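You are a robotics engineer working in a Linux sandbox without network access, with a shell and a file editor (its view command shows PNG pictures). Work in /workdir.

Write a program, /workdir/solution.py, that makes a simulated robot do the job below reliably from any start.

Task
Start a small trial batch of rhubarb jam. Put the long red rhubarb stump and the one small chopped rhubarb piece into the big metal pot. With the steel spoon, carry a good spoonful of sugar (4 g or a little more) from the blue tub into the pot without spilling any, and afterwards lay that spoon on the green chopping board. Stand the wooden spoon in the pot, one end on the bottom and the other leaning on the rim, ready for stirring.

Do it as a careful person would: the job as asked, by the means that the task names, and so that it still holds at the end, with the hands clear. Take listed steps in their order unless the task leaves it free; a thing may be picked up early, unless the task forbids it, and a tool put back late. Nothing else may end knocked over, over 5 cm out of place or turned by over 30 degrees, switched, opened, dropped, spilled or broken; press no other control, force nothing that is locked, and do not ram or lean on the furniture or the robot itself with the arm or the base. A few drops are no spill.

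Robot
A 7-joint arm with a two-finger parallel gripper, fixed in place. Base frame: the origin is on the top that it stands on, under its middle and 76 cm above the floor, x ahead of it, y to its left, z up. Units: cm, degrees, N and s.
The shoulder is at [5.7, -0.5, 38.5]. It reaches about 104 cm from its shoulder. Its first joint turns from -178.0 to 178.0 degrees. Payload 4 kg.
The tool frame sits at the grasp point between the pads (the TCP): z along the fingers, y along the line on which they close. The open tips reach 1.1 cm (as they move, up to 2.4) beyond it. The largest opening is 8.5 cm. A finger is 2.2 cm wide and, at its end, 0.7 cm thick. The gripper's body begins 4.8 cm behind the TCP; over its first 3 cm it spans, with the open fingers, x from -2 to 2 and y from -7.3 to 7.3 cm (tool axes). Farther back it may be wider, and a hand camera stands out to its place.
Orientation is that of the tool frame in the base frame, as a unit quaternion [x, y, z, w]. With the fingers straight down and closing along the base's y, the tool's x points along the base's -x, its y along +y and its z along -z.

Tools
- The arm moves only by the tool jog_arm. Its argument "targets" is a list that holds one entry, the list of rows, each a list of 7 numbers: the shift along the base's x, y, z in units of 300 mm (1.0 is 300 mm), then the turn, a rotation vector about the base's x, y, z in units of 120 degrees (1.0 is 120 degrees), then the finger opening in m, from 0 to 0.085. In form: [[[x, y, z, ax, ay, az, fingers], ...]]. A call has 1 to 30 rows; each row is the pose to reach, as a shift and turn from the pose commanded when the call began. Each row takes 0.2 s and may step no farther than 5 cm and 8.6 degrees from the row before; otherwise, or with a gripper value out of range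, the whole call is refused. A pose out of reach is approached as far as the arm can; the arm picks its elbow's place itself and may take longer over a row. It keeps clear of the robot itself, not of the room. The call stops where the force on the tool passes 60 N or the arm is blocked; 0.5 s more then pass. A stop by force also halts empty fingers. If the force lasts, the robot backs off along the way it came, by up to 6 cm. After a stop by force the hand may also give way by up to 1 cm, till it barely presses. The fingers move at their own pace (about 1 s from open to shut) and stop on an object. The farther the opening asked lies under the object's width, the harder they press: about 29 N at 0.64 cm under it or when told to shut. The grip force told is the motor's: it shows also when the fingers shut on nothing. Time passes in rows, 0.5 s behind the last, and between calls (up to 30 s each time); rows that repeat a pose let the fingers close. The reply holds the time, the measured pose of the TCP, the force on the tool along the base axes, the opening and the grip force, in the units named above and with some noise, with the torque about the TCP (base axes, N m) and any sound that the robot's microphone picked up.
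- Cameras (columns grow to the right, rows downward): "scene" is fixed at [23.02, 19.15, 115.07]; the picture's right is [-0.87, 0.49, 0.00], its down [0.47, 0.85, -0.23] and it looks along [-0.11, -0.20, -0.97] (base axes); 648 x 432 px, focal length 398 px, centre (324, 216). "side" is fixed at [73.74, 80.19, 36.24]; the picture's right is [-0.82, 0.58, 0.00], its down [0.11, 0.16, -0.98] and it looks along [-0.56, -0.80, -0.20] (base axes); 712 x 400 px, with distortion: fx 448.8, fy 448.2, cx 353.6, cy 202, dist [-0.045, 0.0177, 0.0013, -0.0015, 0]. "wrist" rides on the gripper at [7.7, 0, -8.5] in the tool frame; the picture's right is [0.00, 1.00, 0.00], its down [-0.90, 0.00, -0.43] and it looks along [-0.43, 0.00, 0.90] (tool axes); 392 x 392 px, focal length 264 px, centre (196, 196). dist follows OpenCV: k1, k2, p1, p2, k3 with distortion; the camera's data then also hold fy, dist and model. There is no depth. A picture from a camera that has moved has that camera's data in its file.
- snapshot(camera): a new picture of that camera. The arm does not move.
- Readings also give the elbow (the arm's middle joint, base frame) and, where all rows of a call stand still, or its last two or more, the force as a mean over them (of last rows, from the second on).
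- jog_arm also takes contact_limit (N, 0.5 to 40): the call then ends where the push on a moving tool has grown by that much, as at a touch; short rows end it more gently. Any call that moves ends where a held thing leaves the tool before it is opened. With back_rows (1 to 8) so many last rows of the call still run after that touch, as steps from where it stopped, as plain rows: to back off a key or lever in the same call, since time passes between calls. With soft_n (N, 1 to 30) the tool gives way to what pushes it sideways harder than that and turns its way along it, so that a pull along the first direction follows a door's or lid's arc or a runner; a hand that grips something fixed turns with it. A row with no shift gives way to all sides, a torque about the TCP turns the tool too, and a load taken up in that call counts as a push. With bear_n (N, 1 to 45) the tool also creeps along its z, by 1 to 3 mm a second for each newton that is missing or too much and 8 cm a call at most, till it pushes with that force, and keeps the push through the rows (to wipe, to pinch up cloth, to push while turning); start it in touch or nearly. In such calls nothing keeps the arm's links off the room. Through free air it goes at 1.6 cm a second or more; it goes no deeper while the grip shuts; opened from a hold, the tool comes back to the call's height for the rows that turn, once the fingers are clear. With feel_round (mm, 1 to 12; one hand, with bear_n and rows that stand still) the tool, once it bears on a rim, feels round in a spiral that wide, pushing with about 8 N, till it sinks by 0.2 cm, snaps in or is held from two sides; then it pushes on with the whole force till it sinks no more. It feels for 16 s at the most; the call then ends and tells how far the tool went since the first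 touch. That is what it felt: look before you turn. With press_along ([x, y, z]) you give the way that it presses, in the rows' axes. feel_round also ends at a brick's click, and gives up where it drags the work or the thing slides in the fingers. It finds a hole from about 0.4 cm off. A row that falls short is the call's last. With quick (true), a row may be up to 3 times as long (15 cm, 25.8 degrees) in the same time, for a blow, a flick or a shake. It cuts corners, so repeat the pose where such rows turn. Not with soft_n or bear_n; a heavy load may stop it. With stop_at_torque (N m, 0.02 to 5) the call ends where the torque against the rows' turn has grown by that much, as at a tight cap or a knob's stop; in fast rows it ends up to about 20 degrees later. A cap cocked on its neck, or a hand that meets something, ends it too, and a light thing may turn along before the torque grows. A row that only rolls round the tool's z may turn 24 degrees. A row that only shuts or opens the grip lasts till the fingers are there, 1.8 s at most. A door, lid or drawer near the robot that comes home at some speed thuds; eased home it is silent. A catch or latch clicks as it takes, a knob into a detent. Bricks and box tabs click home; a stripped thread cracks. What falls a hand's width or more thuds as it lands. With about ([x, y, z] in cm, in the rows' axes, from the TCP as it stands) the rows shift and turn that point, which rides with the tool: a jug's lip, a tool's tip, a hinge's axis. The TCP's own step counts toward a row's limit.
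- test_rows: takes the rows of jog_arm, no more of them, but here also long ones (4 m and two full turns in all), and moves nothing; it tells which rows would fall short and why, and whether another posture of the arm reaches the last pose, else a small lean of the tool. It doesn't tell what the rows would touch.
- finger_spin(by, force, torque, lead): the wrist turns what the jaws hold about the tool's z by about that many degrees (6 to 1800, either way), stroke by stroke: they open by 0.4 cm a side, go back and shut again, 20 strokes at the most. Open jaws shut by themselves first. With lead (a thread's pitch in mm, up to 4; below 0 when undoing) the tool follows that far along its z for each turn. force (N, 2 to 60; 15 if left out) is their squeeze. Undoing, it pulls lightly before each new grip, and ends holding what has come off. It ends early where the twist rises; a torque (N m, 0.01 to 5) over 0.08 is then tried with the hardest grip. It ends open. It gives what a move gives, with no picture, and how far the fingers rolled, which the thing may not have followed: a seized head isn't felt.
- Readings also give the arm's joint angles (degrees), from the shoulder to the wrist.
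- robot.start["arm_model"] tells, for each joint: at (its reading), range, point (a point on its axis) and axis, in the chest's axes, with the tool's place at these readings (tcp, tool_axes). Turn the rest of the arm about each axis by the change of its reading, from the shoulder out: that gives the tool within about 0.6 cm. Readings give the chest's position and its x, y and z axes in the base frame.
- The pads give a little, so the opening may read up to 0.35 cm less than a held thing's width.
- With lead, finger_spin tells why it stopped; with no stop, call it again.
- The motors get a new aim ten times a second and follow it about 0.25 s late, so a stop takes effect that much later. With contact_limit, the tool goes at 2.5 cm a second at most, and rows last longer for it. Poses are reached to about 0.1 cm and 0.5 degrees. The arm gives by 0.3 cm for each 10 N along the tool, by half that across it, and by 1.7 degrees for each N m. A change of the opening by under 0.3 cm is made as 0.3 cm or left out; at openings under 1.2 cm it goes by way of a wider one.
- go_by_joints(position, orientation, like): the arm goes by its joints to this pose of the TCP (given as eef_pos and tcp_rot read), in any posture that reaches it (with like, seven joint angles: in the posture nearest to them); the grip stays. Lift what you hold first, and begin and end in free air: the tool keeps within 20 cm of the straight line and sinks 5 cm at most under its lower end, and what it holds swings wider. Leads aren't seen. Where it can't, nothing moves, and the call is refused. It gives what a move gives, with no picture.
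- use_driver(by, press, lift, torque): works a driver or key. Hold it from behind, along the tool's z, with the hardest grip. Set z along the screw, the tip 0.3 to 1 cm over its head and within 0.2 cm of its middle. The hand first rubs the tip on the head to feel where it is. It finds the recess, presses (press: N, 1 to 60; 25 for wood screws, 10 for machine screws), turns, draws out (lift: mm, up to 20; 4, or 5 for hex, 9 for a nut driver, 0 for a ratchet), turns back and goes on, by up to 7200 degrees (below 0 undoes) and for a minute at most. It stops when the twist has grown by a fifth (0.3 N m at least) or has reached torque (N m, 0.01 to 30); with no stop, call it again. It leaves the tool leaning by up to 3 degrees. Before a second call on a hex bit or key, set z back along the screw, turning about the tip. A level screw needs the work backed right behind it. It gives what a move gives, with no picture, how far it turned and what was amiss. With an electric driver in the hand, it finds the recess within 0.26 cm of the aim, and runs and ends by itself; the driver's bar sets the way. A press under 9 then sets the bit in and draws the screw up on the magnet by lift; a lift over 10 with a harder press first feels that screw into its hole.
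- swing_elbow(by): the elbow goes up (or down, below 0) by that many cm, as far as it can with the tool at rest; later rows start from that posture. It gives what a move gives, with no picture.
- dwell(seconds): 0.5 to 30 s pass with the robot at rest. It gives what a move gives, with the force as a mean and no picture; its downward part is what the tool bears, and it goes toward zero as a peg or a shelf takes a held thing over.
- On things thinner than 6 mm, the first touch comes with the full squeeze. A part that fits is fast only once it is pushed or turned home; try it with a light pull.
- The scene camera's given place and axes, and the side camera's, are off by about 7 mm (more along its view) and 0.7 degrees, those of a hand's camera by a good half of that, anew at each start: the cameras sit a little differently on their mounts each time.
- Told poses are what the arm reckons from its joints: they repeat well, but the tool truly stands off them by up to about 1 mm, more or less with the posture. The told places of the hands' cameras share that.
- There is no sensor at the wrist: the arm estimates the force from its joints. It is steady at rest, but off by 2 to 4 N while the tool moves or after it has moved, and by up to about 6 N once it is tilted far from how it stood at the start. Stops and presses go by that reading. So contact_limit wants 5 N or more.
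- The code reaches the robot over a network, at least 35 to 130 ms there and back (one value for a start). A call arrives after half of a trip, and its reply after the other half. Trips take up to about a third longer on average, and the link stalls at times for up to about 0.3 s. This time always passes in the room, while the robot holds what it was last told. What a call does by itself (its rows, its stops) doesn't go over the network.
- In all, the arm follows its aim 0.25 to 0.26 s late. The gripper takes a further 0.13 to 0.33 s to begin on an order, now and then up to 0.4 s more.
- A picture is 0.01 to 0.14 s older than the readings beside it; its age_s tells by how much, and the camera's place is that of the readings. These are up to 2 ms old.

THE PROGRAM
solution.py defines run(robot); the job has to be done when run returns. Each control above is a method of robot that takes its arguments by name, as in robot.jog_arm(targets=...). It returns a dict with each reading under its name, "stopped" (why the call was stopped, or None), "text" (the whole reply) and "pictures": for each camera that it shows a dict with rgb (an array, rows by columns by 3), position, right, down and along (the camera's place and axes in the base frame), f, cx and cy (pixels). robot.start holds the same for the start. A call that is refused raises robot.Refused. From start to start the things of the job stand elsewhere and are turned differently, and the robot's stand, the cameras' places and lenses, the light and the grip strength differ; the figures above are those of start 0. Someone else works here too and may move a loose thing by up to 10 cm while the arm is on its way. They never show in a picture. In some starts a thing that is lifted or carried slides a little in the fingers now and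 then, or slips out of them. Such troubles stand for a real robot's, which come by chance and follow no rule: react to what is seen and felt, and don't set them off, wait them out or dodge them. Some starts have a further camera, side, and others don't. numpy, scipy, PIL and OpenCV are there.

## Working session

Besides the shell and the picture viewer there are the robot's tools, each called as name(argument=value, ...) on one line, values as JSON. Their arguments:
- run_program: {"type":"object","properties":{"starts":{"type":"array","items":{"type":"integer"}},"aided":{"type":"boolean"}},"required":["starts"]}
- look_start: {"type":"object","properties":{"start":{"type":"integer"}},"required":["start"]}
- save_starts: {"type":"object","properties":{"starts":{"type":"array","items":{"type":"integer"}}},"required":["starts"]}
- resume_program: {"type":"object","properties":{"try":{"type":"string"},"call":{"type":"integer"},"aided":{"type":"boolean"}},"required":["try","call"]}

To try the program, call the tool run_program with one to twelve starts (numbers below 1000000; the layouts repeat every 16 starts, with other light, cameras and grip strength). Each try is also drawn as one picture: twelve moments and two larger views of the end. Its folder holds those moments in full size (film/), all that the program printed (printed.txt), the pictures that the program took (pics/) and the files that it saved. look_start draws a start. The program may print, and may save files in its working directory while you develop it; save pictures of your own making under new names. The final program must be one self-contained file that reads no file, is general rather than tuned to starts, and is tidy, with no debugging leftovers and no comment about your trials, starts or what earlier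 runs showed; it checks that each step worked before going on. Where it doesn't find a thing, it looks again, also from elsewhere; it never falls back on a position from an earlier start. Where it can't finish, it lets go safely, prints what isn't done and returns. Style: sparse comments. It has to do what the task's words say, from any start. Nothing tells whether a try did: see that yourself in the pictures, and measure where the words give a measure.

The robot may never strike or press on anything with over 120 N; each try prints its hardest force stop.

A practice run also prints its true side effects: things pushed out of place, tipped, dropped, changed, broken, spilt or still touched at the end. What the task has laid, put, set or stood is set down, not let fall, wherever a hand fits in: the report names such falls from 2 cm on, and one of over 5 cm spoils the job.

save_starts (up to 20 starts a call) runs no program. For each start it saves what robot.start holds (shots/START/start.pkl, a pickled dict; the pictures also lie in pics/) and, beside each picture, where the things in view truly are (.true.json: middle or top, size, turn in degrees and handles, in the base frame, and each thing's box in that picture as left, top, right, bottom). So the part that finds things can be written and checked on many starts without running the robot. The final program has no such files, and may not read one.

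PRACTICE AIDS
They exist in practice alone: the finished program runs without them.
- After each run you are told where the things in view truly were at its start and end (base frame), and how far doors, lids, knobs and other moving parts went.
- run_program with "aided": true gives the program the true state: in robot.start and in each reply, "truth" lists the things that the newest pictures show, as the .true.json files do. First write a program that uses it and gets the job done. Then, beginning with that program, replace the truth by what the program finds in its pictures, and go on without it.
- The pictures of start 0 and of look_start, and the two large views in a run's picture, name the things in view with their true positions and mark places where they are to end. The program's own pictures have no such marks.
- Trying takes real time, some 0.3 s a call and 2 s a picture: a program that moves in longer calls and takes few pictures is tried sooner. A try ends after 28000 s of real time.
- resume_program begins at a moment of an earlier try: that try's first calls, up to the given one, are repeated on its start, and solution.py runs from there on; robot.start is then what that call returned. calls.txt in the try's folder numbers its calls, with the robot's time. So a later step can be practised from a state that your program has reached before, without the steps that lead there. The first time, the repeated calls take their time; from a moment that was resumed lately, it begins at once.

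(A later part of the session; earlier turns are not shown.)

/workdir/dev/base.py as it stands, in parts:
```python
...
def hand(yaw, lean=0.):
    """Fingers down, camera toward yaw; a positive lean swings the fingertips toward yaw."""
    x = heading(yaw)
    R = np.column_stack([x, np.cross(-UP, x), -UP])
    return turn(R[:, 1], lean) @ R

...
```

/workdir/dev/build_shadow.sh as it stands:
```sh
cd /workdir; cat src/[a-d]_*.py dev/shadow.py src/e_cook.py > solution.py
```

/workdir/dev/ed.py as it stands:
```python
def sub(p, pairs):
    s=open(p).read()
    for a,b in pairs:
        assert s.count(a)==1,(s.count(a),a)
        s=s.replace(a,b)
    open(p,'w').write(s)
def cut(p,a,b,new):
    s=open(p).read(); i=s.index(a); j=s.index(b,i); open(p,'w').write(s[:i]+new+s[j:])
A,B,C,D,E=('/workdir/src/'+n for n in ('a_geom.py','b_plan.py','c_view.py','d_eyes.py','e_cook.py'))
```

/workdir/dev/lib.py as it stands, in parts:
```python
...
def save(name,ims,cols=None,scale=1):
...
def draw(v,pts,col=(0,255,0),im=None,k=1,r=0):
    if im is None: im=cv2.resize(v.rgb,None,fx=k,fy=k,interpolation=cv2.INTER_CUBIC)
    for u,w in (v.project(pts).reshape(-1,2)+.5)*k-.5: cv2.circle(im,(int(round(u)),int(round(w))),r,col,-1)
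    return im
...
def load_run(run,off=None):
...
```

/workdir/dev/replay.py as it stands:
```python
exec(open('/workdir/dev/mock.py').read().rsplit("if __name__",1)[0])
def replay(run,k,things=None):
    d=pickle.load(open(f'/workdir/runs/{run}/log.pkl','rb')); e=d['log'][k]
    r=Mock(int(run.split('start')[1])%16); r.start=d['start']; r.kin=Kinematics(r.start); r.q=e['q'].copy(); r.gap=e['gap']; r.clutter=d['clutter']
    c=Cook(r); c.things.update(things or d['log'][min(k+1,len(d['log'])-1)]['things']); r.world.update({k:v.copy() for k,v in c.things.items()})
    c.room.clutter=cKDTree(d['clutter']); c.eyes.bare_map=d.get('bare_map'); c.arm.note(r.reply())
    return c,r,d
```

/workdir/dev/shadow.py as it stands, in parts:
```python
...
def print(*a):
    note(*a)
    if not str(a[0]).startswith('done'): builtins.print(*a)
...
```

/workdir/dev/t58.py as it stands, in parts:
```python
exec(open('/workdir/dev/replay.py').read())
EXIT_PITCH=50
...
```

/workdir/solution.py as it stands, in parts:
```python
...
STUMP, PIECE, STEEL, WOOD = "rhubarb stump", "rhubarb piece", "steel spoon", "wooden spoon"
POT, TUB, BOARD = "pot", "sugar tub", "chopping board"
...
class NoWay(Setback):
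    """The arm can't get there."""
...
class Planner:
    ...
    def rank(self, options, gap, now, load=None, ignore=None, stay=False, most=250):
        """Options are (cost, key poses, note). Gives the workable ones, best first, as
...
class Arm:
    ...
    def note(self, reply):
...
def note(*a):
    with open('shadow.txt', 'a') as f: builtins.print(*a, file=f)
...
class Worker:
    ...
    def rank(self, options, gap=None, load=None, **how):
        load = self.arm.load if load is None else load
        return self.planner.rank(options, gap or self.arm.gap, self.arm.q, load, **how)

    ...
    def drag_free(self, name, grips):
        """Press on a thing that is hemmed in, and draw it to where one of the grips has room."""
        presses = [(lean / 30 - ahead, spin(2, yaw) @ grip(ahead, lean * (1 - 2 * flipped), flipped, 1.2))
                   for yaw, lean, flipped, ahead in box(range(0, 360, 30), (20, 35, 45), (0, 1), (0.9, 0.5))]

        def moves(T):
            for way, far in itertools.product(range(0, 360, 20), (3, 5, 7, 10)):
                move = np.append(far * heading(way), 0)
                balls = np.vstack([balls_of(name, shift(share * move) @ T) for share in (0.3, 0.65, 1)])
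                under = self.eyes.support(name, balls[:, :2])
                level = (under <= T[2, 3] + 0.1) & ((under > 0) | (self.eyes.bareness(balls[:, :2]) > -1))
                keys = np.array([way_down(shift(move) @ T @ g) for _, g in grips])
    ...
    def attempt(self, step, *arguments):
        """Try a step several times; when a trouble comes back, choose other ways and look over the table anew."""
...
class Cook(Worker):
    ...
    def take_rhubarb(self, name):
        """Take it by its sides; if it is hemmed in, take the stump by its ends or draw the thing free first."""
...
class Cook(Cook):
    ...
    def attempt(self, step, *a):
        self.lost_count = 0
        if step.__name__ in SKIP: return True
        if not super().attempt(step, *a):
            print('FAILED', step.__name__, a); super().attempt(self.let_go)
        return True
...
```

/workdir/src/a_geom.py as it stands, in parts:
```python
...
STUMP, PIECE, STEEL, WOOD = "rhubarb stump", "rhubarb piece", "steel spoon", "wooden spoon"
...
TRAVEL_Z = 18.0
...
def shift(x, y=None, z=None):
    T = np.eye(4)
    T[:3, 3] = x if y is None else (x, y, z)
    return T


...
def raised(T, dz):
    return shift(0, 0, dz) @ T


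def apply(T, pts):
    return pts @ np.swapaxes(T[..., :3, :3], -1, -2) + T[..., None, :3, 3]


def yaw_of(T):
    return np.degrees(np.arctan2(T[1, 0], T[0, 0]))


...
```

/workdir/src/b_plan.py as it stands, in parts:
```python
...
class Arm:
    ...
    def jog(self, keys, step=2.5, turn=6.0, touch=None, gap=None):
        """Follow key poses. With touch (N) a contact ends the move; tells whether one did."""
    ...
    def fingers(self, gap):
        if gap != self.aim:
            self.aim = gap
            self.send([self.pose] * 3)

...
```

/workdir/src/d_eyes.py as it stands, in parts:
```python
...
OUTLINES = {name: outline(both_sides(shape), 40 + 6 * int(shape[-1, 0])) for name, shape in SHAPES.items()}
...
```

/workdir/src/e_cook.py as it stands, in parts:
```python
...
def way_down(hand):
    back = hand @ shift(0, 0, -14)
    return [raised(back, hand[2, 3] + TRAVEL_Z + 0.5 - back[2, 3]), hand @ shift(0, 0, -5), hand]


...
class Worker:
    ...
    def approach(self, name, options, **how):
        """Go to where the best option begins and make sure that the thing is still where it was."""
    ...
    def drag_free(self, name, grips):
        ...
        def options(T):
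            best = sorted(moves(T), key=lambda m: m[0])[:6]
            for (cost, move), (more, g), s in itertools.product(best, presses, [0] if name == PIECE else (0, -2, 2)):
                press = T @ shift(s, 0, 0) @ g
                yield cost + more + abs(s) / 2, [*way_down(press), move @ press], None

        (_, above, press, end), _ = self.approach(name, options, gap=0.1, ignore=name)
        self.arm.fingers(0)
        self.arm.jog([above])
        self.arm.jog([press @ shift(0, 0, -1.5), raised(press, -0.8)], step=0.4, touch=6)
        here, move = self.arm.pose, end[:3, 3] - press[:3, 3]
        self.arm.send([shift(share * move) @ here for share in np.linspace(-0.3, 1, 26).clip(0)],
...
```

run_program(starts=[48,50,51,52,55,57,58,62], aided=true)

```text
start 48: the program ran to its end; ended at 414 s after 210 calls; force stops 0; side effects: stalk end was dropped, not set down; rhubarb stump was let fall 25 cm into its place; picture: runs/039_start48/film.png
truly, at the start (base frame, cm): rhubarb stump middle [40.0, 18.3, 1.7], turned -76.0 degrees; stock pot middle [33.0, -14.0, 8.0], turned -45.0 degrees; rhubarb piece middle [32.2, 24.3, 1.6], turned -55.0 degrees; spoon middle [-4.0, 26.6, 0.9], turned -90.0 degrees; sugar tub middle [18.0, -30.0, 7.3], turned -90.0 degrees; chopping board middle [32.6, 27.9, 0.4], turned -89.0 degrees; wooden spoon middle [32.0, 8.0, 0.8], turned 0.0 degrees; pot top [33.0, -14.0, 0.5], turned -45.0 degrees; rhubarb stalk middle [29.8, 53.7, 20.2], turned -89.0 degrees; rhubarb stalk middle [22.0, 57.8, 26.8], turned -81.0 degrees; rhubarb stalk middle [20.4, 55.2, 19.9], turned -140.0 degrees; rhubarb stalk middle [26.1, 62.6, 23.6], turned -17.0 degrees; rhubarb stalk middle [23.9, 53.9, 14.2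], turned -85.0 degrees; rhubarb stalk middle [17.3, 59.8, 19.9], turned 171.0 degrees; rhubarb stalk middle [27.3, 58.6, 14.1], turned -122.0 degrees; rhubarb stalk middle [16.0, 62.0, 22.8], turned -92.0 degrees
truly, at the end (base frame, cm): rhubarb stump middle [29.8, -6.9, 1.0], turned -175.0 degrees; stock pot middle [33.0, -14.0, 8.0], turned -45.0 degrees; rhubarb piece middle [28.6, -17.0, 1.6], turned 22.0 degrees; spoon middle [-4.0, 26.6, 0.9], turned -90.0 degrees; sugar tub middle [18.0, -30.0, 7.3], turned -90.0 degrees; chopping board middle [32.6, 27.9, 0.4], turned -89.0 degrees; wooden spoon middle [32.0, 8.0, 0.8], turned 0.0 degrees; pot top [33.0, -14.0, 0.5], turned -45.0 degrees
truly, parts that move: shutter button slides from 0 (shut) to 2 (open) mm: -0 at the start, -0 to -0 on the way, -0 at the end
setback: the rhubarb stump slipped out of the fingers
setback: no clear way for the arm
setback: no clear way for the arm
setback: no clear way for the arm
the rhubarb stump fell into the pot and can't be reached to be set down properly
setback: the rhubarb piece slipped out of the fingers

start 50: the program ran to its end; ended at 245 s after 133 calls; force stops 0; side effects: none; picture: runs/039_start50/film.png
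truly, at the start (base frame, cm): rhubarb stump middle [40.0, 23.3, 1.7], turned -76.0 degrees; stock pot middle [33.0, -9.0, 8.0], turned -45.0 degrees; rhubarb piece middle [32.2, 29.3, 1.6], turned -55.0 degrees; spoon middle [5.0, 32.2, 0.9], turned -132.0 degrees; sugar tub middle [18.0, -25.0, 7.3], turned -90.0 degrees; chopping board middle [32.6, 32.9, 0.4], turned -89.0 degrees; wooden spoon middle [32.0, 13.0, 0.8], turned 0.0 degrees; pot top [33.0, -9.0, 0.5], turned -45.0 degrees
truly, at the end (base frame, cm): rhubarb stump middle [32.0, -8.5, 1.1], turned 26.0 degrees; stock pot middle [33.0, -9.0, 8.0], turned -45.0 degrees; rhubarb piece middle [28.3, -4.5, 1.3], turned -140.0 degrees; spoon middle [5.0, 32.2, 0.9], turned -132.0 degrees; sugar tub middle [18.0, -25.0, 7.3], turned -90.0 degrees; chopping board middle [32.6, 32.9, 0.4], turned -89.0 degrees; wooden spoon middle [32.0, 13.0, 0.8], turned 0.0 degrees
truly, parts that move: shutter button slides from 0 (shut) to 2 (open) mm: -0 at the start, -0 to -0 on the way, -0 at the end
setback: the rhubarb stump slipped out of the fingers
setback: the rhubarb piece slipped out of the fingers

start 51: the program ran to its end; ended at 236 s after 127 calls; force stops 0; side effects: none; picture: runs/039_start51/film.png
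truly, at the start (base frame, cm): rhubarb stump middle [40.0, 23.3, 1.7], turned -76.0 degrees; stock pot middle [33.0, -9.0, 8.0], turned -45.0 degrees; rhubarb piece middle [32.2, 29.3, 1.6], turned -55.0 degrees; spoon middle [6.2, 27.6, 0.9], turned -83.0 degrees; sugar tub middle [18.0, -25.0, 7.3], turned -90.0 degrees; chopping board middle [32.6, 32.9, 0.4], turned -89.0 degrees; wooden spoon middle [32.0, 13.0, 0.8], turned 0.0 degrees; pot top [33.0, -9.0, 0.5], turned -45.0 degrees
truly, at the end (base frame, cm): rhubarb stump middle [36.2, -6.2, 1.4], turned 59.0 degrees; stock pot middle [33.0, -9.0, 8.0], turned -45.0 degrees; rhubarb piece middle [30.0, -13.2, 1.3], turned 60.0 degrees; spoon middle [6.2, 27.6, 0.9], turned -83.0 degrees; sugar tub middle [18.0, -25.0, 7.3], turned -90.0 degrees; chopping board middle [32.6, 32.9, 0.4], turned -89.0 degrees; wooden spoon middle [32.0, 13.0, 0.8], turned 0.0 degrees; pot top [33.0, -9.0, 0.5], turned -45.0 degrees
truly, parts that move: shutter button slides from 0 (shut) to 2 (open) mm: -0 at the start, -0 to -0 on the way, -0 at the end
setback: the rhubarb stump slipped out of the fingers
setback: the rhubarb piece slipped out of the fingers

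start 52: the program ran to its end; ended at 229 s after 124 calls; force stops 0; side effects: none; picture: runs/039_start52/film.png
truly, at the start (base frame, cm): rhubarb stump middle [16.7, 40.0, 1.7], turned 14.0 degrees; stock pot middle [49.0, 33.0, 8.0], turned 45.0 degrees; rhubarb piece middle [10.7, 32.2, 1.6], turned 35.0 degrees; spoon middle [22.9, 1.4, 0.9], turned -175.0 degrees; sugar tub middle [65.0, 18.0, 7.3], turned 0.0 degrees; chopping board middle [7.1, 32.6, 0.4], turned 1.0 degrees; wooden spoon middle [27.0, 32.0, 0.8], turned 90.0 degrees; pot top [49.0, 33.0, 0.5], turned 45.0 degrees; rhubarb stalk middle [-18.7, 29.8, 20.2], turned 1.0 degrees
truly, at the end (base frame, cm): rhubarb stump middle [44.3, 36.3, 1.0], turned 140.0 degrees; stock pot middle [49.0, 33.0, 8.0], turned 45.0 degrees; rhubarb piece middle [49.1, 27.5, 1.4], turned -179.0 degrees; spoon middle [22.9, 1.4, 0.9], turned -175.0 degrees; sugar tub middle [65.0, 18.0, 7.3], turned 0.0 degrees; chopping board middle [7.1, 32.6, 0.4], turned 1.0 degrees; wooden spoon middle [25.5, 23.4, 0.8], turned 90.0 degrees; pot top [49.0, 33.0, 0.5], turned 45.0 degrees
truly, parts that move: shutter button slides from 0 (shut) to 2 (open) mm: -0 at the start, -0 to -0 on the way, -0 at the end
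setback: the rhubarb stump slipped out of the fingers
setback: the rhubarb piece slipped out of the fingers

start 55: the program ran to its end; ended at 231 s after 122 calls; force stops 0; side effects: none; picture: runs/039_start55/film.png
truly, at the start (base frame, cm): rhubarb stump middle [40.0, 23.3, 1.7], turned -76.0 degrees; stock pot middle [33.0, -9.0, 8.0], turned -45.0 degrees; rhubarb piece middle [32.2, 29.3, 1.6], turned -55.0 degrees; spoon middle [-4.9, 36.8, 0.9], turned -160.0 degrees; sugar tub middle [18.0, -25.0, 7.3], turned -90.0 degrees; chopping board middle [32.6, 32.9, 0.4], turned -89.0 degrees; wooden spoon middle [32.0, 13.0, 0.8], turned 0.0 degrees; pot top [33.0, -9.0, 0.5], turned -45.0 degrees; rhubarb stalk middle [29.8, 58.7, 20.2], turned -89.0 degrees; rhubarb stalk middle [22.1, 62.8, 26.8], turned -81.0 degrees; rhubarb stalk middle [20.4, 60.2, 19.9], turned -140.0 degrees; rhubarb stalk middle [23.9, 58.9, 14.2], turned -85.0 degrees; rhubarb stalk middle [16.0, 67.0, 22.8], turned -92.0 degrees
truly, at the end (base frame, cm): rhubarb stump middle [26.4, -7.3, 1.0], turned 79.0 degrees; stock pot middle [33.0, -9.0, 8.0], turned -45.0 degrees; rhubarb piece middle [30.1, -15.3, 1.3], turned 59.0 degrees; spoon middle [-4.9, 36.8, 0.9], turned -160.0 degrees; sugar tub middle [18.0, -25.0, 7.3], turned -90.0 degrees; chopping board middle [32.6, 32.9, 0.4], turned -89.0 degrees; wooden spoon middle [32.0, 13.0, 0.8], turned 0.0 degrees
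truly, parts that move: shutter button slides from 0 (shut) to 2 (open) mm: -0 at the start, -0 to -0 on the way, -0 at the end; bucket handle turns from 0 (shut) to 251 (open) degrees: -0 at the start, -0 to -0 on the way, -0 at the end
setback: the rhubarb stump slipped out of the fingers
setback: the rhubarb piece slipped out of the fingers
setback: no clear way for the arm

start 57: the program ran to its end; ended at 265 s after 146 calls; force stops 0; side effects: none; picture: runs/039_start57/film.png
truly, at the start (base frame, cm): rhubarb stump middle [40.0, 23.3, 1.7], turned -76.0 degrees; stock pot middle [33.0, -9.0, 8.0], turned -45.0 degrees; rhubarb piece middle [32.2, 29.3, 1.6], turned -55.0 degrees; spoon middle [1.9, 38.2, 0.9], turned -11.0 degrees; sugar tub middle [18.0, -25.0, 7.3], turned -90.0 degrees; chopping board middle [32.6, 32.9, 0.4], turned -89.0 degrees; wooden spoon middle [32.0, 13.0, 0.8], turned 0.0 degrees; pot top [33.0, -9.0, 0.5], turned -45.0 degrees
truly, at the end (base frame, cm): rhubarb stump middle [27.7, -13.3, 1.0], turned -156.0 degrees; stock pot middle [33.0, -9.0, 8.0], turned -45.0 degrees; rhubarb piece middle [30.0, -6.3, 1.6], turned 112.0 degrees; spoon middle [1.9, 38.2, 0.9], turned -11.0 degrees; sugar tub middle [18.0, -25.0, 7.3], turned -90.0 degrees; chopping board middle [32.7, 32.9, 0.4], turned -89.0 degrees; wooden spoon middle [23.8, 12.2, 0.8], turned 0.0 degrees; pot top [33.0, -9.0, 0.5], turned -45.0 degrees
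truly, parts that move: shutter button slides from 0 (shut) to 2 (open) mm: -0 at the start, -0 to -0 on the way, -0 at the end
setback: the rhubarb stump slipped out of the fingers
setback: the rhubarb piece slipped out of the fingers

start 58: the program ran to its end; ended at 248 s after 131 calls; force stops 0; side effects: none; picture: runs/039_start58/film.png
truly, at the start (base frame, cm): rhubarb stump middle [40.0, 28.3, 1.7], turned -76.0 degrees; stock pot middle [33.0, -4.0, 8.0], turned -45.0 degrees; rhubarb piece middle [32.2, 34.3, 1.6], turned -55.0 degrees; spoon middle [6.2, 27.3, 0.9], turned 128.0 degrees; sugar tub middle [18.0, -20.0, 7.3], turned -90.0 degrees; chopping board middle [32.6, 37.9, 0.4], turned -89.0 degrees; wooden spoon middle [32.0, 18.0, 0.8], turned 0.0 degrees; pot top [33.0, -4.0, 0.5], turned -45.0 degrees
truly, at the end (base frame, cm): rhubarb stump middle [29.9, 1.0, 1.0], turned 123.0 degrees; stock pot middle [33.0, -4.0, 8.0], turned -45.0 degrees; rhubarb piece middle [31.3, -11.5, 1.5], turned 162.0 degrees; spoon middle [6.2, 27.3, 0.9], turned 128.0 degrees; sugar tub middle [18.0, -20.0, 7.3], turned -90.0 degrees; chopping board middle [32.6, 37.8, 0.4], turned -89.0 degrees; wooden spoon middle [32.0, 18.0, 0.8], turned 0.0 degrees; pot top [33.0, -4.0, 0.5], turned -45.0 degrees
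truly, parts that move: shutter button slides from 0 (shut) to 2 (open) mm: -0 at the start, -0 to -0 on the way, -0 at the end
setback: the rhubarb stump slipped out of the fingers
setback: the rhubarb piece slipped out of the fingers

start 62: the program ran to its end; ended at 243 s after 130 calls; force stops 0; side effects: none; picture: runs/039_start62/film.png
truly, at the start (base frame, cm): rhubarb stump middle [40.0, 23.3, 1.7], turned -76.0 degrees; stock pot middle [33.0, -9.0, 8.0], turned -45.0 degrees; rhubarb piece middle [32.2, 29.3, 1.6], turned -55.0 degrees; spoon middle [5.0, 39.7, 0.9], turned 177.0 degrees; sugar tub middle [18.0, -25.0, 7.3], turned -90.0 degrees; chopping board middle [32.6, 32.9, 0.4], turned -89.0 degrees; wooden spoon middle [32.0, 13.0, 0.8], turned 0.0 degrees; pot top [33.0, -9.0, 0.5], turned -45.0 degrees; rhubarb stalk middle [29.8, 58.7, 20.2], turned -89.0 degrees; rhubarb stalk middle [22.0, 62.8, 26.8], turned -81.0 degrees; rhubarb stalk middle [20.4, 60.2, 19.9], turned -140.0 degrees; rhubarb stalk middle [31.3, 67.0, 24.1], turned -28.0 degrees; rhubarb stalk middle [23.9, 58.9, 14.2], turned -85.0 degrees; rhubarb stalk middle [32.3, 66.1, 20.7], turned -71.0 degrees; rhubarb stalk middle [26.1, 67.6, 23.6], turned -17.0 degrees; rhubarb stalk middle [17.3, 64.8, 19.9], turned 171.0 degrees
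truly, at the end (base frame, cm): rhubarb stump middle [36.6, -4.0, 1.0], turned 61.0 degrees; stock pot middle [33.0, -9.0, 8.0], turned -45.0 degrees; rhubarb piece middle [28.7, -9.2, 1.3], turned -80.0 degrees; spoon middle [5.0, 39.7, 0.9], turned 177.0 degrees; sugar tub middle [18.0, -25.0, 7.3], turned -90.0 degrees; chopping board middle [32.5, 32.8, 0.4], turned -89.0 degrees; wooden spoon middle [32.0, 13.0, 0.8], turned 0.0 degrees; pot top [33.0, -9.0, 0.5], turned -45.0 degrees
truly, parts that move: shutter button slides from 0 (shut) to 2 (open) mm: -0 at the start, -0 to -0 on the way, -0 at the end
setback: the rhubarb stump slipped out of the fingers
setback: the rhubarb piece slipped out of the fingers
```

```bash
cd /workdir; cat runs/039_start48/shadow.txt; grep -h "DROP\|DRAG\|dragged" runs/039_start*/shadow.txt
```

```text
drop plan {'rhubarb stump': [np.float64(7.0)], 'rhubarb piece': [np.float64(6.2)]}
  offset [-0.12 -0.22 -0.53] cast [ 0.05 -0.12  0.  ]
    0/4   pot             0.72 dx  0.23 dy  0.23 dz  0.00 yaw    1.0 
    0/4   sugar tub       0.54 dx  0.46 dy  0.04 
    0/4   chopping board  0.69 dx -0.17 dy  0.09 dz  0.00 yaw    0.5 
    0/4   wooden spoon    0.70 dx  0.34 dy  0.12 dz  0.00 yaw    0.1 
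    0/4   steel spoon     0.64 dx  0.00 dy  0.06 dz  0.00 yaw    0.4 
done: look over the table
   21/51  rhubarb stump   0.67 dx -0.10 dy  0.09 dz  0.00 yaw    0.0 [11.33 12.5 ]
   22/53  rhubarb piece   0.69 dx -0.02 dy  0.14 dz  0.00 yaw   -0.0 [  4.34 146.57]
   23/55  rhubarb stump   0.73 dx -0.18 dy  0.11 dz  0.00 yaw   -0.7 [0.08 0.74]
   24/57  rhubarb stump   0.71 dx -0.27 dy  0.06 dz  0.00 yaw   -0.8 [0.11 0.06]
DROP rhubarb stump in travel at [34.4 -5.8 27.9]
setback: the rhubarb stump slipped out of the fingers
   25/68  rhubarb stump   0.67 dx  0.03 dy -0.78 dz  1.30 yaw    2.9 [28.87  7.4 ]
DRAG rhubarb stump [-7.63  3.24  0.5 ]
   26/70  rhubarb stump   0.66 dx  0.06 dy -0.68 dz  1.30 yaw    2.9 [0.1 0. ]
  dragged to [-6.38 -1.71  0.5 ]
   27/80  rhubarb stump   0.63 dx -0.39 dy -0.61 dz  1.20 yaw    3.5 [5.15 4.59]
setback: no clear way for the arm
DRAG rhubarb stump [-7.45  3.33  0.5 ]
   28/83  rhubarb stump   0.70 dx  0.04 dy -0.62 dz  1.20 yaw    3.5 [0.43 0.  ]
  dragged to [-4.96 -1.11  0.5 ]
   29/93  rhubarb stump   0.62 dx -0.48 dy -0.71 dz  1.20 yaw    1.7 [5.1  0.18]
setback: no clear way for the arm
DRAG rhubarb stump [-7.48  3.32  0.5 ]
   30/95  rhubarb stump   0.60 dx -0.51 dy -0.57 dz  1.20 yaw    3.4 [0.14 1.72]
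  dragged to [-6.   -1.57  0.5 ]
   31/104 rhubarb stump   0.63 dx -0.44 dy -0.62 dz  1.30 yaw    2.7 [5.11 0.32]
setback: no clear way for the arm
  offset [-0.12 -0.22 -0.53] cast [ 0.05 -0.12  0.  ]
   32/107 pot             0.69 dx  0.26 dy  0.26 dz  0.00 yaw   -1.0 
   32/107 sugar tub       0.45 dx  0.44 dy  0.12 
   32/107 chopping board  0.69 dx -0.10 dy  0.12 dz  0.00 yaw    0.7 
   32/107 wooden spoon    0.75 dx  0.30 dy  0.13 dz  0.00 yaw    0.1 
   32/107 steel spoon     0.63 dx -0.13 dy  0.10 dz  0.00 yaw    0.5 
DRAG rhubarb stump [-7.63  3.05  0.5 ]
   53/158 rhubarb stump   0.64 dx -0.36 dy -0.49 dz  1.30 yaw    4.3 [0.17 1.51]
  dragged to [-4.56 -1.09  0.5 ]
   54/167 rhubarb stump   0.63 dx -0.29 dy -0.79 dz  1.30 yaw    4.1 [5.09 0.8 ]
the rhubarb stump fell into the pot and can't be reached to be set down properly
done: put the rhubarb stump into the pot
   55/170 rhubarb piece   0.79 dx  0.10 dy  0.14 dz  0.00 yaw    0.3 [0.12 0.31]
   56/172 rhubarb piece   0.78 dx  0.14 dy  0.14 dz  0.00 yaw    1.9 [0.04 1.63]
DROP rhubarb piece in travel at [32.  -0.5 25.4]
setback: the rhubarb piece slipped out of the fingers
   57/182 rhubarb piece   0.45 NOT FOUND dx  0.03 dy  0.27 dz  0.00 yaw  -24.4 
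   60/189v rhubarb piece   0.40 dx  0.03 dy  0.07 dz  0.00 yaw  -32.3 [0.2  7.91]
   61/191 rhubarb piece   0.43 dx  0.01 dy  0.18 dz  0.00 yaw  -31.2 [0.11 1.05]
   62/193 rhubarb piece   0.44 dx -0.07 dy  0.17 dz  0.00 yaw  -31.2 [0.08 0.  ]
   63/200 pot             0.57 dx  0.10 dy -0.05 dz  0.00 yaw   -1.0 [0.34 0.  ]
   64/206 rhubarb piece   0.38 dx  0.03 dy -0.08 dz  0.00 yaw   12.6 [0.23 4.39]
done: put the rhubarb piece into the pot
done: carry a spoonful of sugar into the pot
done: lay the steel spoon on the board
done: stand the wooden spoon in the pot
DROP rhubarb stump in travel at [34.4 -5.8 27.9]
DRAG rhubarb stump [-7.63  3.24  0.5 ]
  dragged to [-6.38 -1.71  0.5 ]
DRAG rhubarb stump [-7.45  3.33  0.5 ]
  dragged to [-4.96 -1.11  0.5 ]
DRAG rhubarb stump [-7.48  3.32  0.5 ]
  dragged to [-6.   -1.57  0.5 ]
DRAG rhubarb stump [-7.63  3.05  0.5 ]
  dragged to [-4.56 -1.09  0.5 ]
DROP rhubarb piece in travel at [32.  -0.5 25.4]
DROP rhubarb stump in travel at [36.   3.8 23.4]
DROP rhubarb piece in travel at [33.7  9.1 21.3]
DROP rhubarb stump in jog at [ 31.6 -10.1  20.9]
DROP rhubarb piece in travel at [31.3 -1.5 28.1]
DROP rhubarb stump in travel at [45.2 32.4 30.9]
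DROP rhubarb piece in travel at [26.4 31.7 19.3]
DROP rhubarb stump in travel at [35.7  2.7 24. ]
DROP rhubarb piece in travel at [33.2  2.8 26.4]
DRAG rhubarb piece [-6.43  5.73  0.5 ]
DROP rhubarb stump in travel at [34.1 -3.8 28.2]
DROP rhubarb piece in travel at [33.1 14.2 19.5]
DROP rhubarb stump in travel at [32.9 -4.1 31.8]
DROP rhubarb piece in travel at [32.8  0.  29.6]
DROP rhubarb stump in travel at [32.9 -8.4 31.2]
DROP rhubarb piece in travel at [32.9 11.6 20.2]
```

View /workdir/runs/039_start48/film.png

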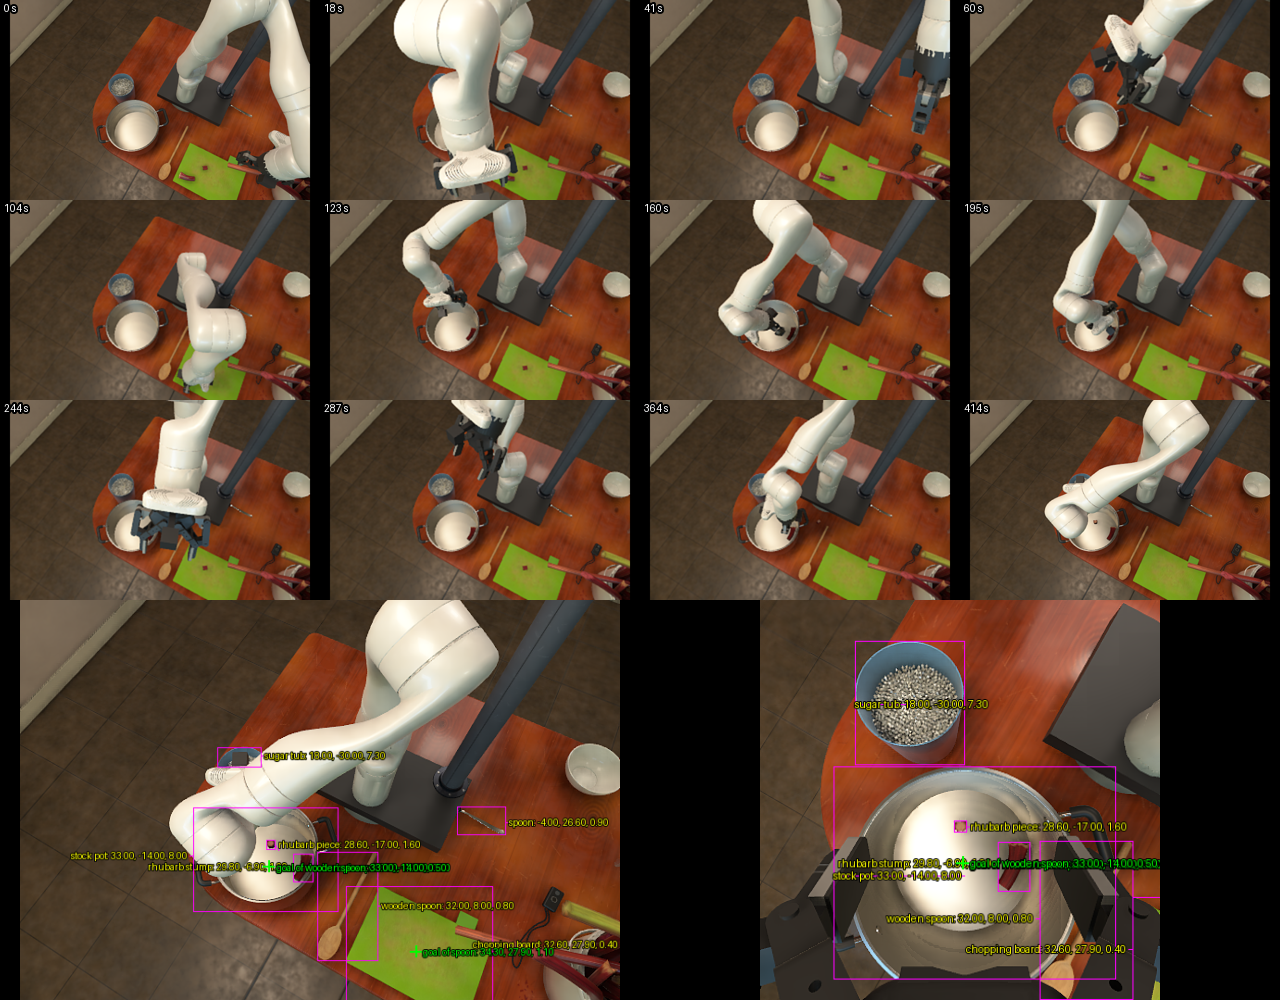

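```bash
cd /workdir && sed -n 66,82p runs/039_start48/calls.txt | cut -c1-400; ls runs/039_start48/pics | head -40; python3 - <<'EOF'
exec(open('/workdir/dev/lib.py').read())
d=load_run('039_start48')
ims=[]
for k in (25,26,27,28):
    v=d['views'][k]; T=d['log'][k+1]['things'][STUMP]
    ims.append(draw(v,apply(T,OUTLINES[STUMP][0]),k=2)); print([t for t in v.e['truth'] if t['name']=='rhubarb stump'],T[:3,3],yaw_of(T),v.hand[:3,3])
save('pick',ims,2)
EOF
```

```text
66 116.8 s jog_arm
67 119.4 s jog_arm
68 123.1 s go_by_joints
69 126.6 s go_by_joints
70 127.0 s snapshot
71 131.0 s go_by_joints
72 131.4 s snapshot
73 134.1 s jog_arm
74 136.1 s jog_arm
75 139.3 s jog_arm
76 145.0 s jog_arm
77 145.8 s jog_arm
78 148.5 s jog_arm
79 151.1 s jog_arm
80 153.7 s go_by_joints
81 159.8 s go_by_joints
82 160.2 s snapshot
000_scene.json
000_scene.png
000_side.json
000_side.png
000_wrist.json
000_wrist.png
005_wrist.json
005_wrist.png
007_wrist.json
007_wrist.png
010_wrist.json
010_wrist.png
012_wrist.json
012_wrist.png
015_wrist.json
015_wrist.png
017_wrist.json
017_wrist.png
021_wrist.json
021_wrist.png
023_wrist.json
023_wrist.png
026_wrist.json
026_wrist.png
028_wrist.json
028_wrist.png
030_wrist.json
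030_wrist.png
033_wrist.json
033_wrist.png
038_wrist.json
038_wrist.png
040_wrist.json
040_wrist.png
043_wrist.json
043_wrist.png
047_wrist.json
047_wrist.png
049_wrist.json
049_wrist.png
[{'name': 'rhubarb stump', 'centre': [30.1, -6.8, 1.0], 'size': [7.8, 3.2, 1.7], 'yaw': 177.0, 'tilt': 161, 'foot_top_z': [-0.8, 2.9]}] [30.09 -6.37  0.5 ] 179.93866751495798 [ 27.52 -19.09  30.04]
[{'name': 'rhubarb stump', 'centre': [30.1, -6.8, 1.0], 'size': [7.8, 3.2, 1.7], 'yaw': 177.0, 'tilt': 161, 'foot_top_z': [-0.8, 2.9]}] [ 27.55 -10.79   0.5 ] 179.93866751495798 [ 36.3  -13.69  22.75]
[{'name': 'rhubarb stump', 'centre': [29.9, -6.7, 1.1], 'size': [7.8, 3.2, 1.7], 'yaw': -179.0, 'tilt': 154, 'foot_top_z': [-0.7, 2.9]}] [30.29 -6.43  0.5 ] -175.4716181877312 [ 33.01 -12.22  21.55]
[{'name': 'rhubarb stump', 'centre': [29.9, -6.7, 1.1], 'size': [7.8, 3.2, 1.7], 'yaw': -179.0, 'tilt': 154, 'foot_top_z': [-0.7, 2.9]}] [ 28.99 -11.35   0.5 ] -175.4716181877312 [ 35.02 -13.44  22.77]
```

View /workdir/pics/pick.png

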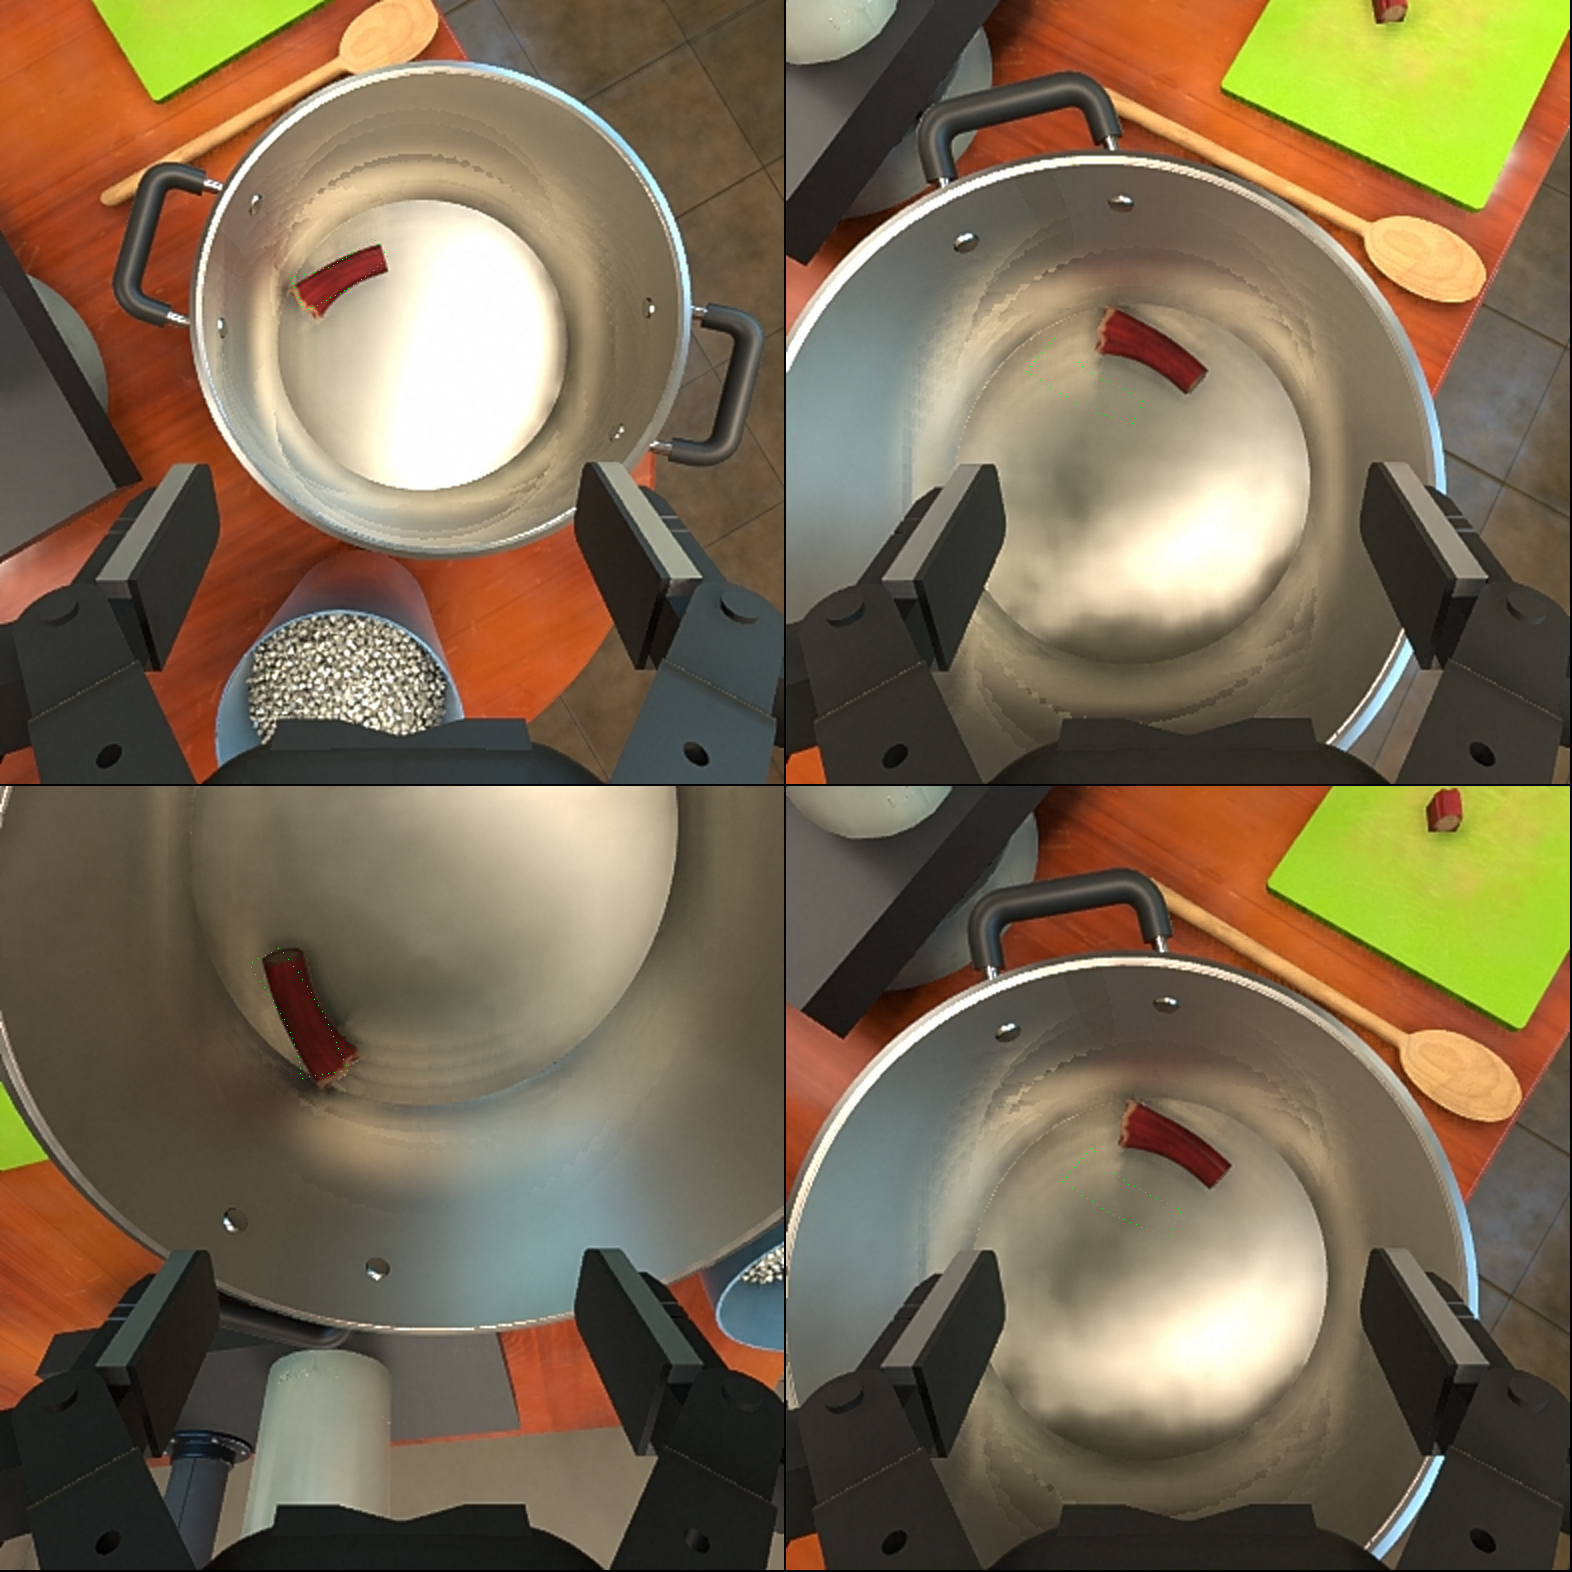

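```bash
cd /workdir && for r in runs/*; do if ! grep -q "^DROPS" $r/solution.py 2>/dev/null; then n=$(grep -c "slipped" $r/printed.txt 2>/dev/null); if [ "$n" != "0" ] && [ -n "$n" ]; then echo $r $(grep -h "slipped" $r/printed.txt | sed 's/setback: the //; s/ slipped out of the fingers//' | tr '\n' ','); fi; fi; done; ls runs | wc -l; cat dev/dragtest.py
```

```text
runs/014_start12 steel spoon,
runs/021_start53 steel spoon,steel spoon,
runs/021_start54 rhubarb stump,
runs/022_start52 rhubarb stump,
runs/022_start53 steel spoon,
runs/036_start71 steel spoon,
runs/037_start108 steel spoon,
runs/037_start75 steel spoon,steel spoon,steel spoon,steel spoon,steel spoon,
runs/038_start88 steel spoon,steel spoon,
114

def run(robot):
    c = Cook(robot); c.survey(); c.need(STUMP, PIECE)
    c.take_rhubarb(STUMP); c.lay([(0, shift(c.things[POT][:3,3] + [0, 0, .5]))])
    for name, lean, flipped, ahead, way, force in ((STUMP,0,0,0,90,8), (STUMP,25,1,.9,-90,8), (STUMP,25,1,1.4,90,8), (PIECE,0,0,0,90,8), (PIECE,35,0,.9,-90,8), (PIECE,35,1,.9,180,5)):
        c.rise(); c.arm.fingers(OPEN)
        def options(T):
            for yaw in (way+180, way+160, way+200, way+90, way):
                p = T @ spin(2, yaw) @ grip(ahead, lean * (1 - 2 * flipped), flipped, 1.2)
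                yield abs(wrap(yaw-way-180))/10, [*way_down(p), shift(*2.5*heading(yaw_of(T)+yaw+180),0) @ p], None
        try: (_, above, press, end), _ = c.approach(name, options, gap=.1, ignore=name)
        except NoWay: print('noway'); continue
        t0 = true_pose(name, c.eyes.last.truth)
        c.arm.fingers(0); c.arm.jog([above]); c.arm.jog([press @ shift(0, 0, -1.5), raised(press, -0.8)], step=0.4, touch=6)
        here, move = c.arm.pose, end[:3, 3] - press[:3, 3]; l = c.arm.robot.last
        print(name, lean, flipped, ahead, 'stop', (here[:3,3]-press[:3,3]).round(2), l['force'], 'move', move.round(1))
        c.arm.send([shift(share * move) @ here for share in np.linspace(-0.3, 1, 20).clip(0)], bear_n=force, press_along=[0, 0, -1]); l = c.arm.robot.last
        c.arm.jog([raised(c.arm.pose, 2.5)]); c.rise(); c.arm.fingers(OPEN); c.recheck(name)
        print('   end', (np.array(l['eef_pos'])-here[:3,3]).round(2), l['force'], l['stopped'], 'moved', (true_pose(name, c.eyes.last.truth)-t0)[:3,3].round(1))
```

```bash
cd /workdir && cat > /tmp/e.py <<'EOF'
exec(open('/workdir/dev/ed.py').read())
sub(E,[('(0, 1), (0.9, 0.5))]','(0, 1), (1.7, 1.3, 0.9))]'),('presses = [(lean / 30 - ahead, ','presses = [(lean / 30 - 3 * ahead, ')])
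EOF
python3 /tmp/e.py; sh dev/build_shadow.sh; cat >> solution.py <<'EOF'


def run(robot):
    c = Cook(robot); c.attempt(c.survey)
    c.room.lost[STUMP] = c.things[POT]; c.room.lost[PIECE] = c.things[BOARD]
    send = c.arm.send
    def loud(poses, **k):
        a = c.arm.pose; send(poses, **k)
        if k: note('   send', k, 'from', (a @ [0, 0, 2.35, 1])[:3], 'to', (c.arm.pose @ [0, 0, 2.35, 1])[:3], 'z axis', a[:3, 2], c.arm.robot.last['force'], c.arm.stopped)
    c.arm.send = loud
    c.attempt(c.add_rhubarb, STUMP)
EOF
cat > /tmp/t.py <<'EOF'
exec(open('/workdir/dev/replay.py').read())
c,r,d=replay('039_start48',25)
class Stop(Exception): pass
def go(options,**k):
    R=c.rank(options,**k); print(len(options),len(R))
    for x in R[:3]: print(round(x[0],2),(x[1][2]@[0,0,2.35,1])[:3]-c.things[STUMP][:3,3],x[1][2][:3,2],(x[1][3]-x[1][2])[:3,3])
    raise NoWay('x')
c.go=go
try: c.take_rhubarb(STUMP)
except NoWay: pass
EOF
python3 /tmp/t.py
```

```text
Traceback (most recent call last):
  File "/tmp/t.py", line 9, in <module>
    try: c.take_rhubarb(STUMP)
         ~~~~~~~~~~~~~~^^^^^^^
  File "/workdir/src/e_cook.py", line 346, in take_rhubarb
    return self.take(name, grips)
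           ~~~~~~~~~^^^^^^^^^^^^^
  File "/workdir/src/e_cook.py", line 183, in take
    keys, _ = self.approach(name, lambda T: [(cost, way_down(T @ g), None) for cost, g in grips],
              ~~~~~~~~~~~~~^^^^^^^^^^^^^^^^^^^^^^^^^^^^^^^^^^^^^^^^^^^^^^^^^^^^^^^^^^^^^^^^^^^^^^
  File "/workdir/src/e_cook.py", line 174, in approach
    keys, note = self.go(list(options(self.things[name])), **how)
                 ~~~~~~~^^^^^^^^^^^^^^^^^^^^^^^^^^^^^^^^^^^^^^^^^
  File "/tmp/t.py", line 5, in go
    R=c.rank(options,**k); print(len(options),len(R))
  File "/workdir/src/e_cook.py", line 51, in rank
    return self.planner.rank(options, gap or self.arm.gap, self.arm.q, load, **how)
           ~~~~~~~~~~~~~~~~~^^^^^^^^^^^^^^^^^^^^^^^^^^^^^^^^^^^^^^^^^^^^^^^^^^^^^^^
TypeError: Planner.rank() got an unexpected keyword argument 'limit'
```

```bash
cd /workdir && sed -i 's/def go(options,\*\*k)/def go(options,limit=0,**k)/' /tmp/t.py && python3 /tmp/t.py; git -C /workdir status 2>/dev/null | head -1; sed -n 62,70p runs/039_start48/calls.txt
```

```text
180 0
36 0
3888 6
4.56 [1.55 0.78 1.83] [-0.29  0.5  -0.82] [-2.5  -4.33  0.  ]
4.96 [1.55 0.78 1.83] [-0.29  0.5  -0.82] [-2.5  -4.33  0.  ]
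5.54 [1.55 0.78 1.83] [-0.29  0.5  -0.82] [-2.5  -4.33  0.  ]
62 110.7 s go_by_joints
63 112.7 s go_by_joints
64 113.7 s go_by_joints
65 115.0 s jog_arm
66 116.8 s jog_arm
67 119.4 s jog_arm
68 123.1 s go_by_joints
69 126.6 s go_by_joints
70 127.0 s snapshot
```

```bash
cd /workdir && cat > /tmp/e.py <<'EOF'
exec(open('/workdir/dev/ed.py').read())
sub(E,[('''                yield cost + more + abs(s) / 2, [*way_down(press), move @ press], None

        (_, above, press, end), _ = self.approach(name, options, gap=0.1, ignore=name)
        self.arm.fingers(0)
        self.arm.jog([above])
        self.arm.jog([press @ shift(0, 0, -1.5), raised(press, -0.8)], step=0.4, touch=6)
''','''                keys = [way_down(press)[0], raised(press, TRAVEL_Z), raised(press, 2.5), press, move @ press]
                yield cost + more + abs(s) / 2, keys, None

        (_, *down, press, end), _ = self.approach(name, options, gap=0.1, ignore=name)
        self.arm.fingers(0)
        self.arm.jog(down)
        self.arm.jog([raised(press, -0.8)], step=0.4, touch=6)
''')])
EOF
python3 /tmp/e.py; sed -i 's/x\[1\]\[2\]/x[1][3]/g; s/(x\[1\]\[3\]-x\[1\]\[3\])/(x[1][4]-x[1][3])/' /tmp/t.py; time python3 /tmp/t.py; (python3 dev/reach.py s > /tmp/r1.txt &  python3 dev/reach.py p > /tmp/r2.txt; wait; cat /tmp/r1.txt /tmp/r2.txt)
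```

```text
180 0
36 0
3888 6
4.67 [1.55 0.78 1.83] [-0.29  0.5  -0.82] [-2.5  -4.33  0.  ]
5.07 [1.55 0.78 1.83] [-0.29  0.5  -0.82] [-2.5  -4.33  0.  ]
5.65 [1.55 0.78 1.83] [-0.29  0.5  -0.82] [-2.5  -4.33  0.  ]
rhubarb stump in Counter({'take0': 24, 'drag0': 9, 'ends0': 7, 'ends2': 4, 'drag2': 3, 'fail': 1}) [(5.5, 45, -71, 10), (6.0, 55, -55, 10), (6.3, 258, 62, 0), (6.6, 247, 64, 0), (7.4, 5, -55, 10), (7.5, 195, 66, 10), (7.7, 58, -44, 10), (7.7, 60, 81, 4), (8.2, 252, -72, 0), (8.5, 228, -72, 0), (8.5, 322, 69, 4), (8.9, 1, 86, 10), (8.9, 3, 74, 4)] 0.9 s
rhubarb stump out Counter({'take0': 30, 'ends0': 9, 'drag0': 6, 'drag2': 3}) [] 0.6 s
rhubarb piece in Counter({'take0': 24, 'drag0': 7, 'take2': 7, 'drag2': 6, 'fail': 4}) [(8.1, 131, 47, 10), (8.5, 228, -72, 0), (8.5, 350, -70, 4), (8.7, 30, -37, 4), (9.0, 16, 46, 10), (9.1, 304, -71, 4), (9.2, 46, -47, 0), (9.3, 5, 9, 0), (9.4, 97, -24, 4), (9.5, 48, 0, 0), (9.5, 255, -15, 4), (9.7, 97, 14, 0), (9.9, 93, 62, 10), (10.1, 200, 84, 4), (10.1, 241, 35, 10), (10.1, 351, 28, 0), (10.4, 261, 83, 10)] 0.7 s
rhubarb piece out Counter({'take0': 35, 'drag2': 7, 'drag0': 4, 'fail': 2}) [] 0.6 s
real	0m2.189s
user	0m2.382s
sys	0m0.100s
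```

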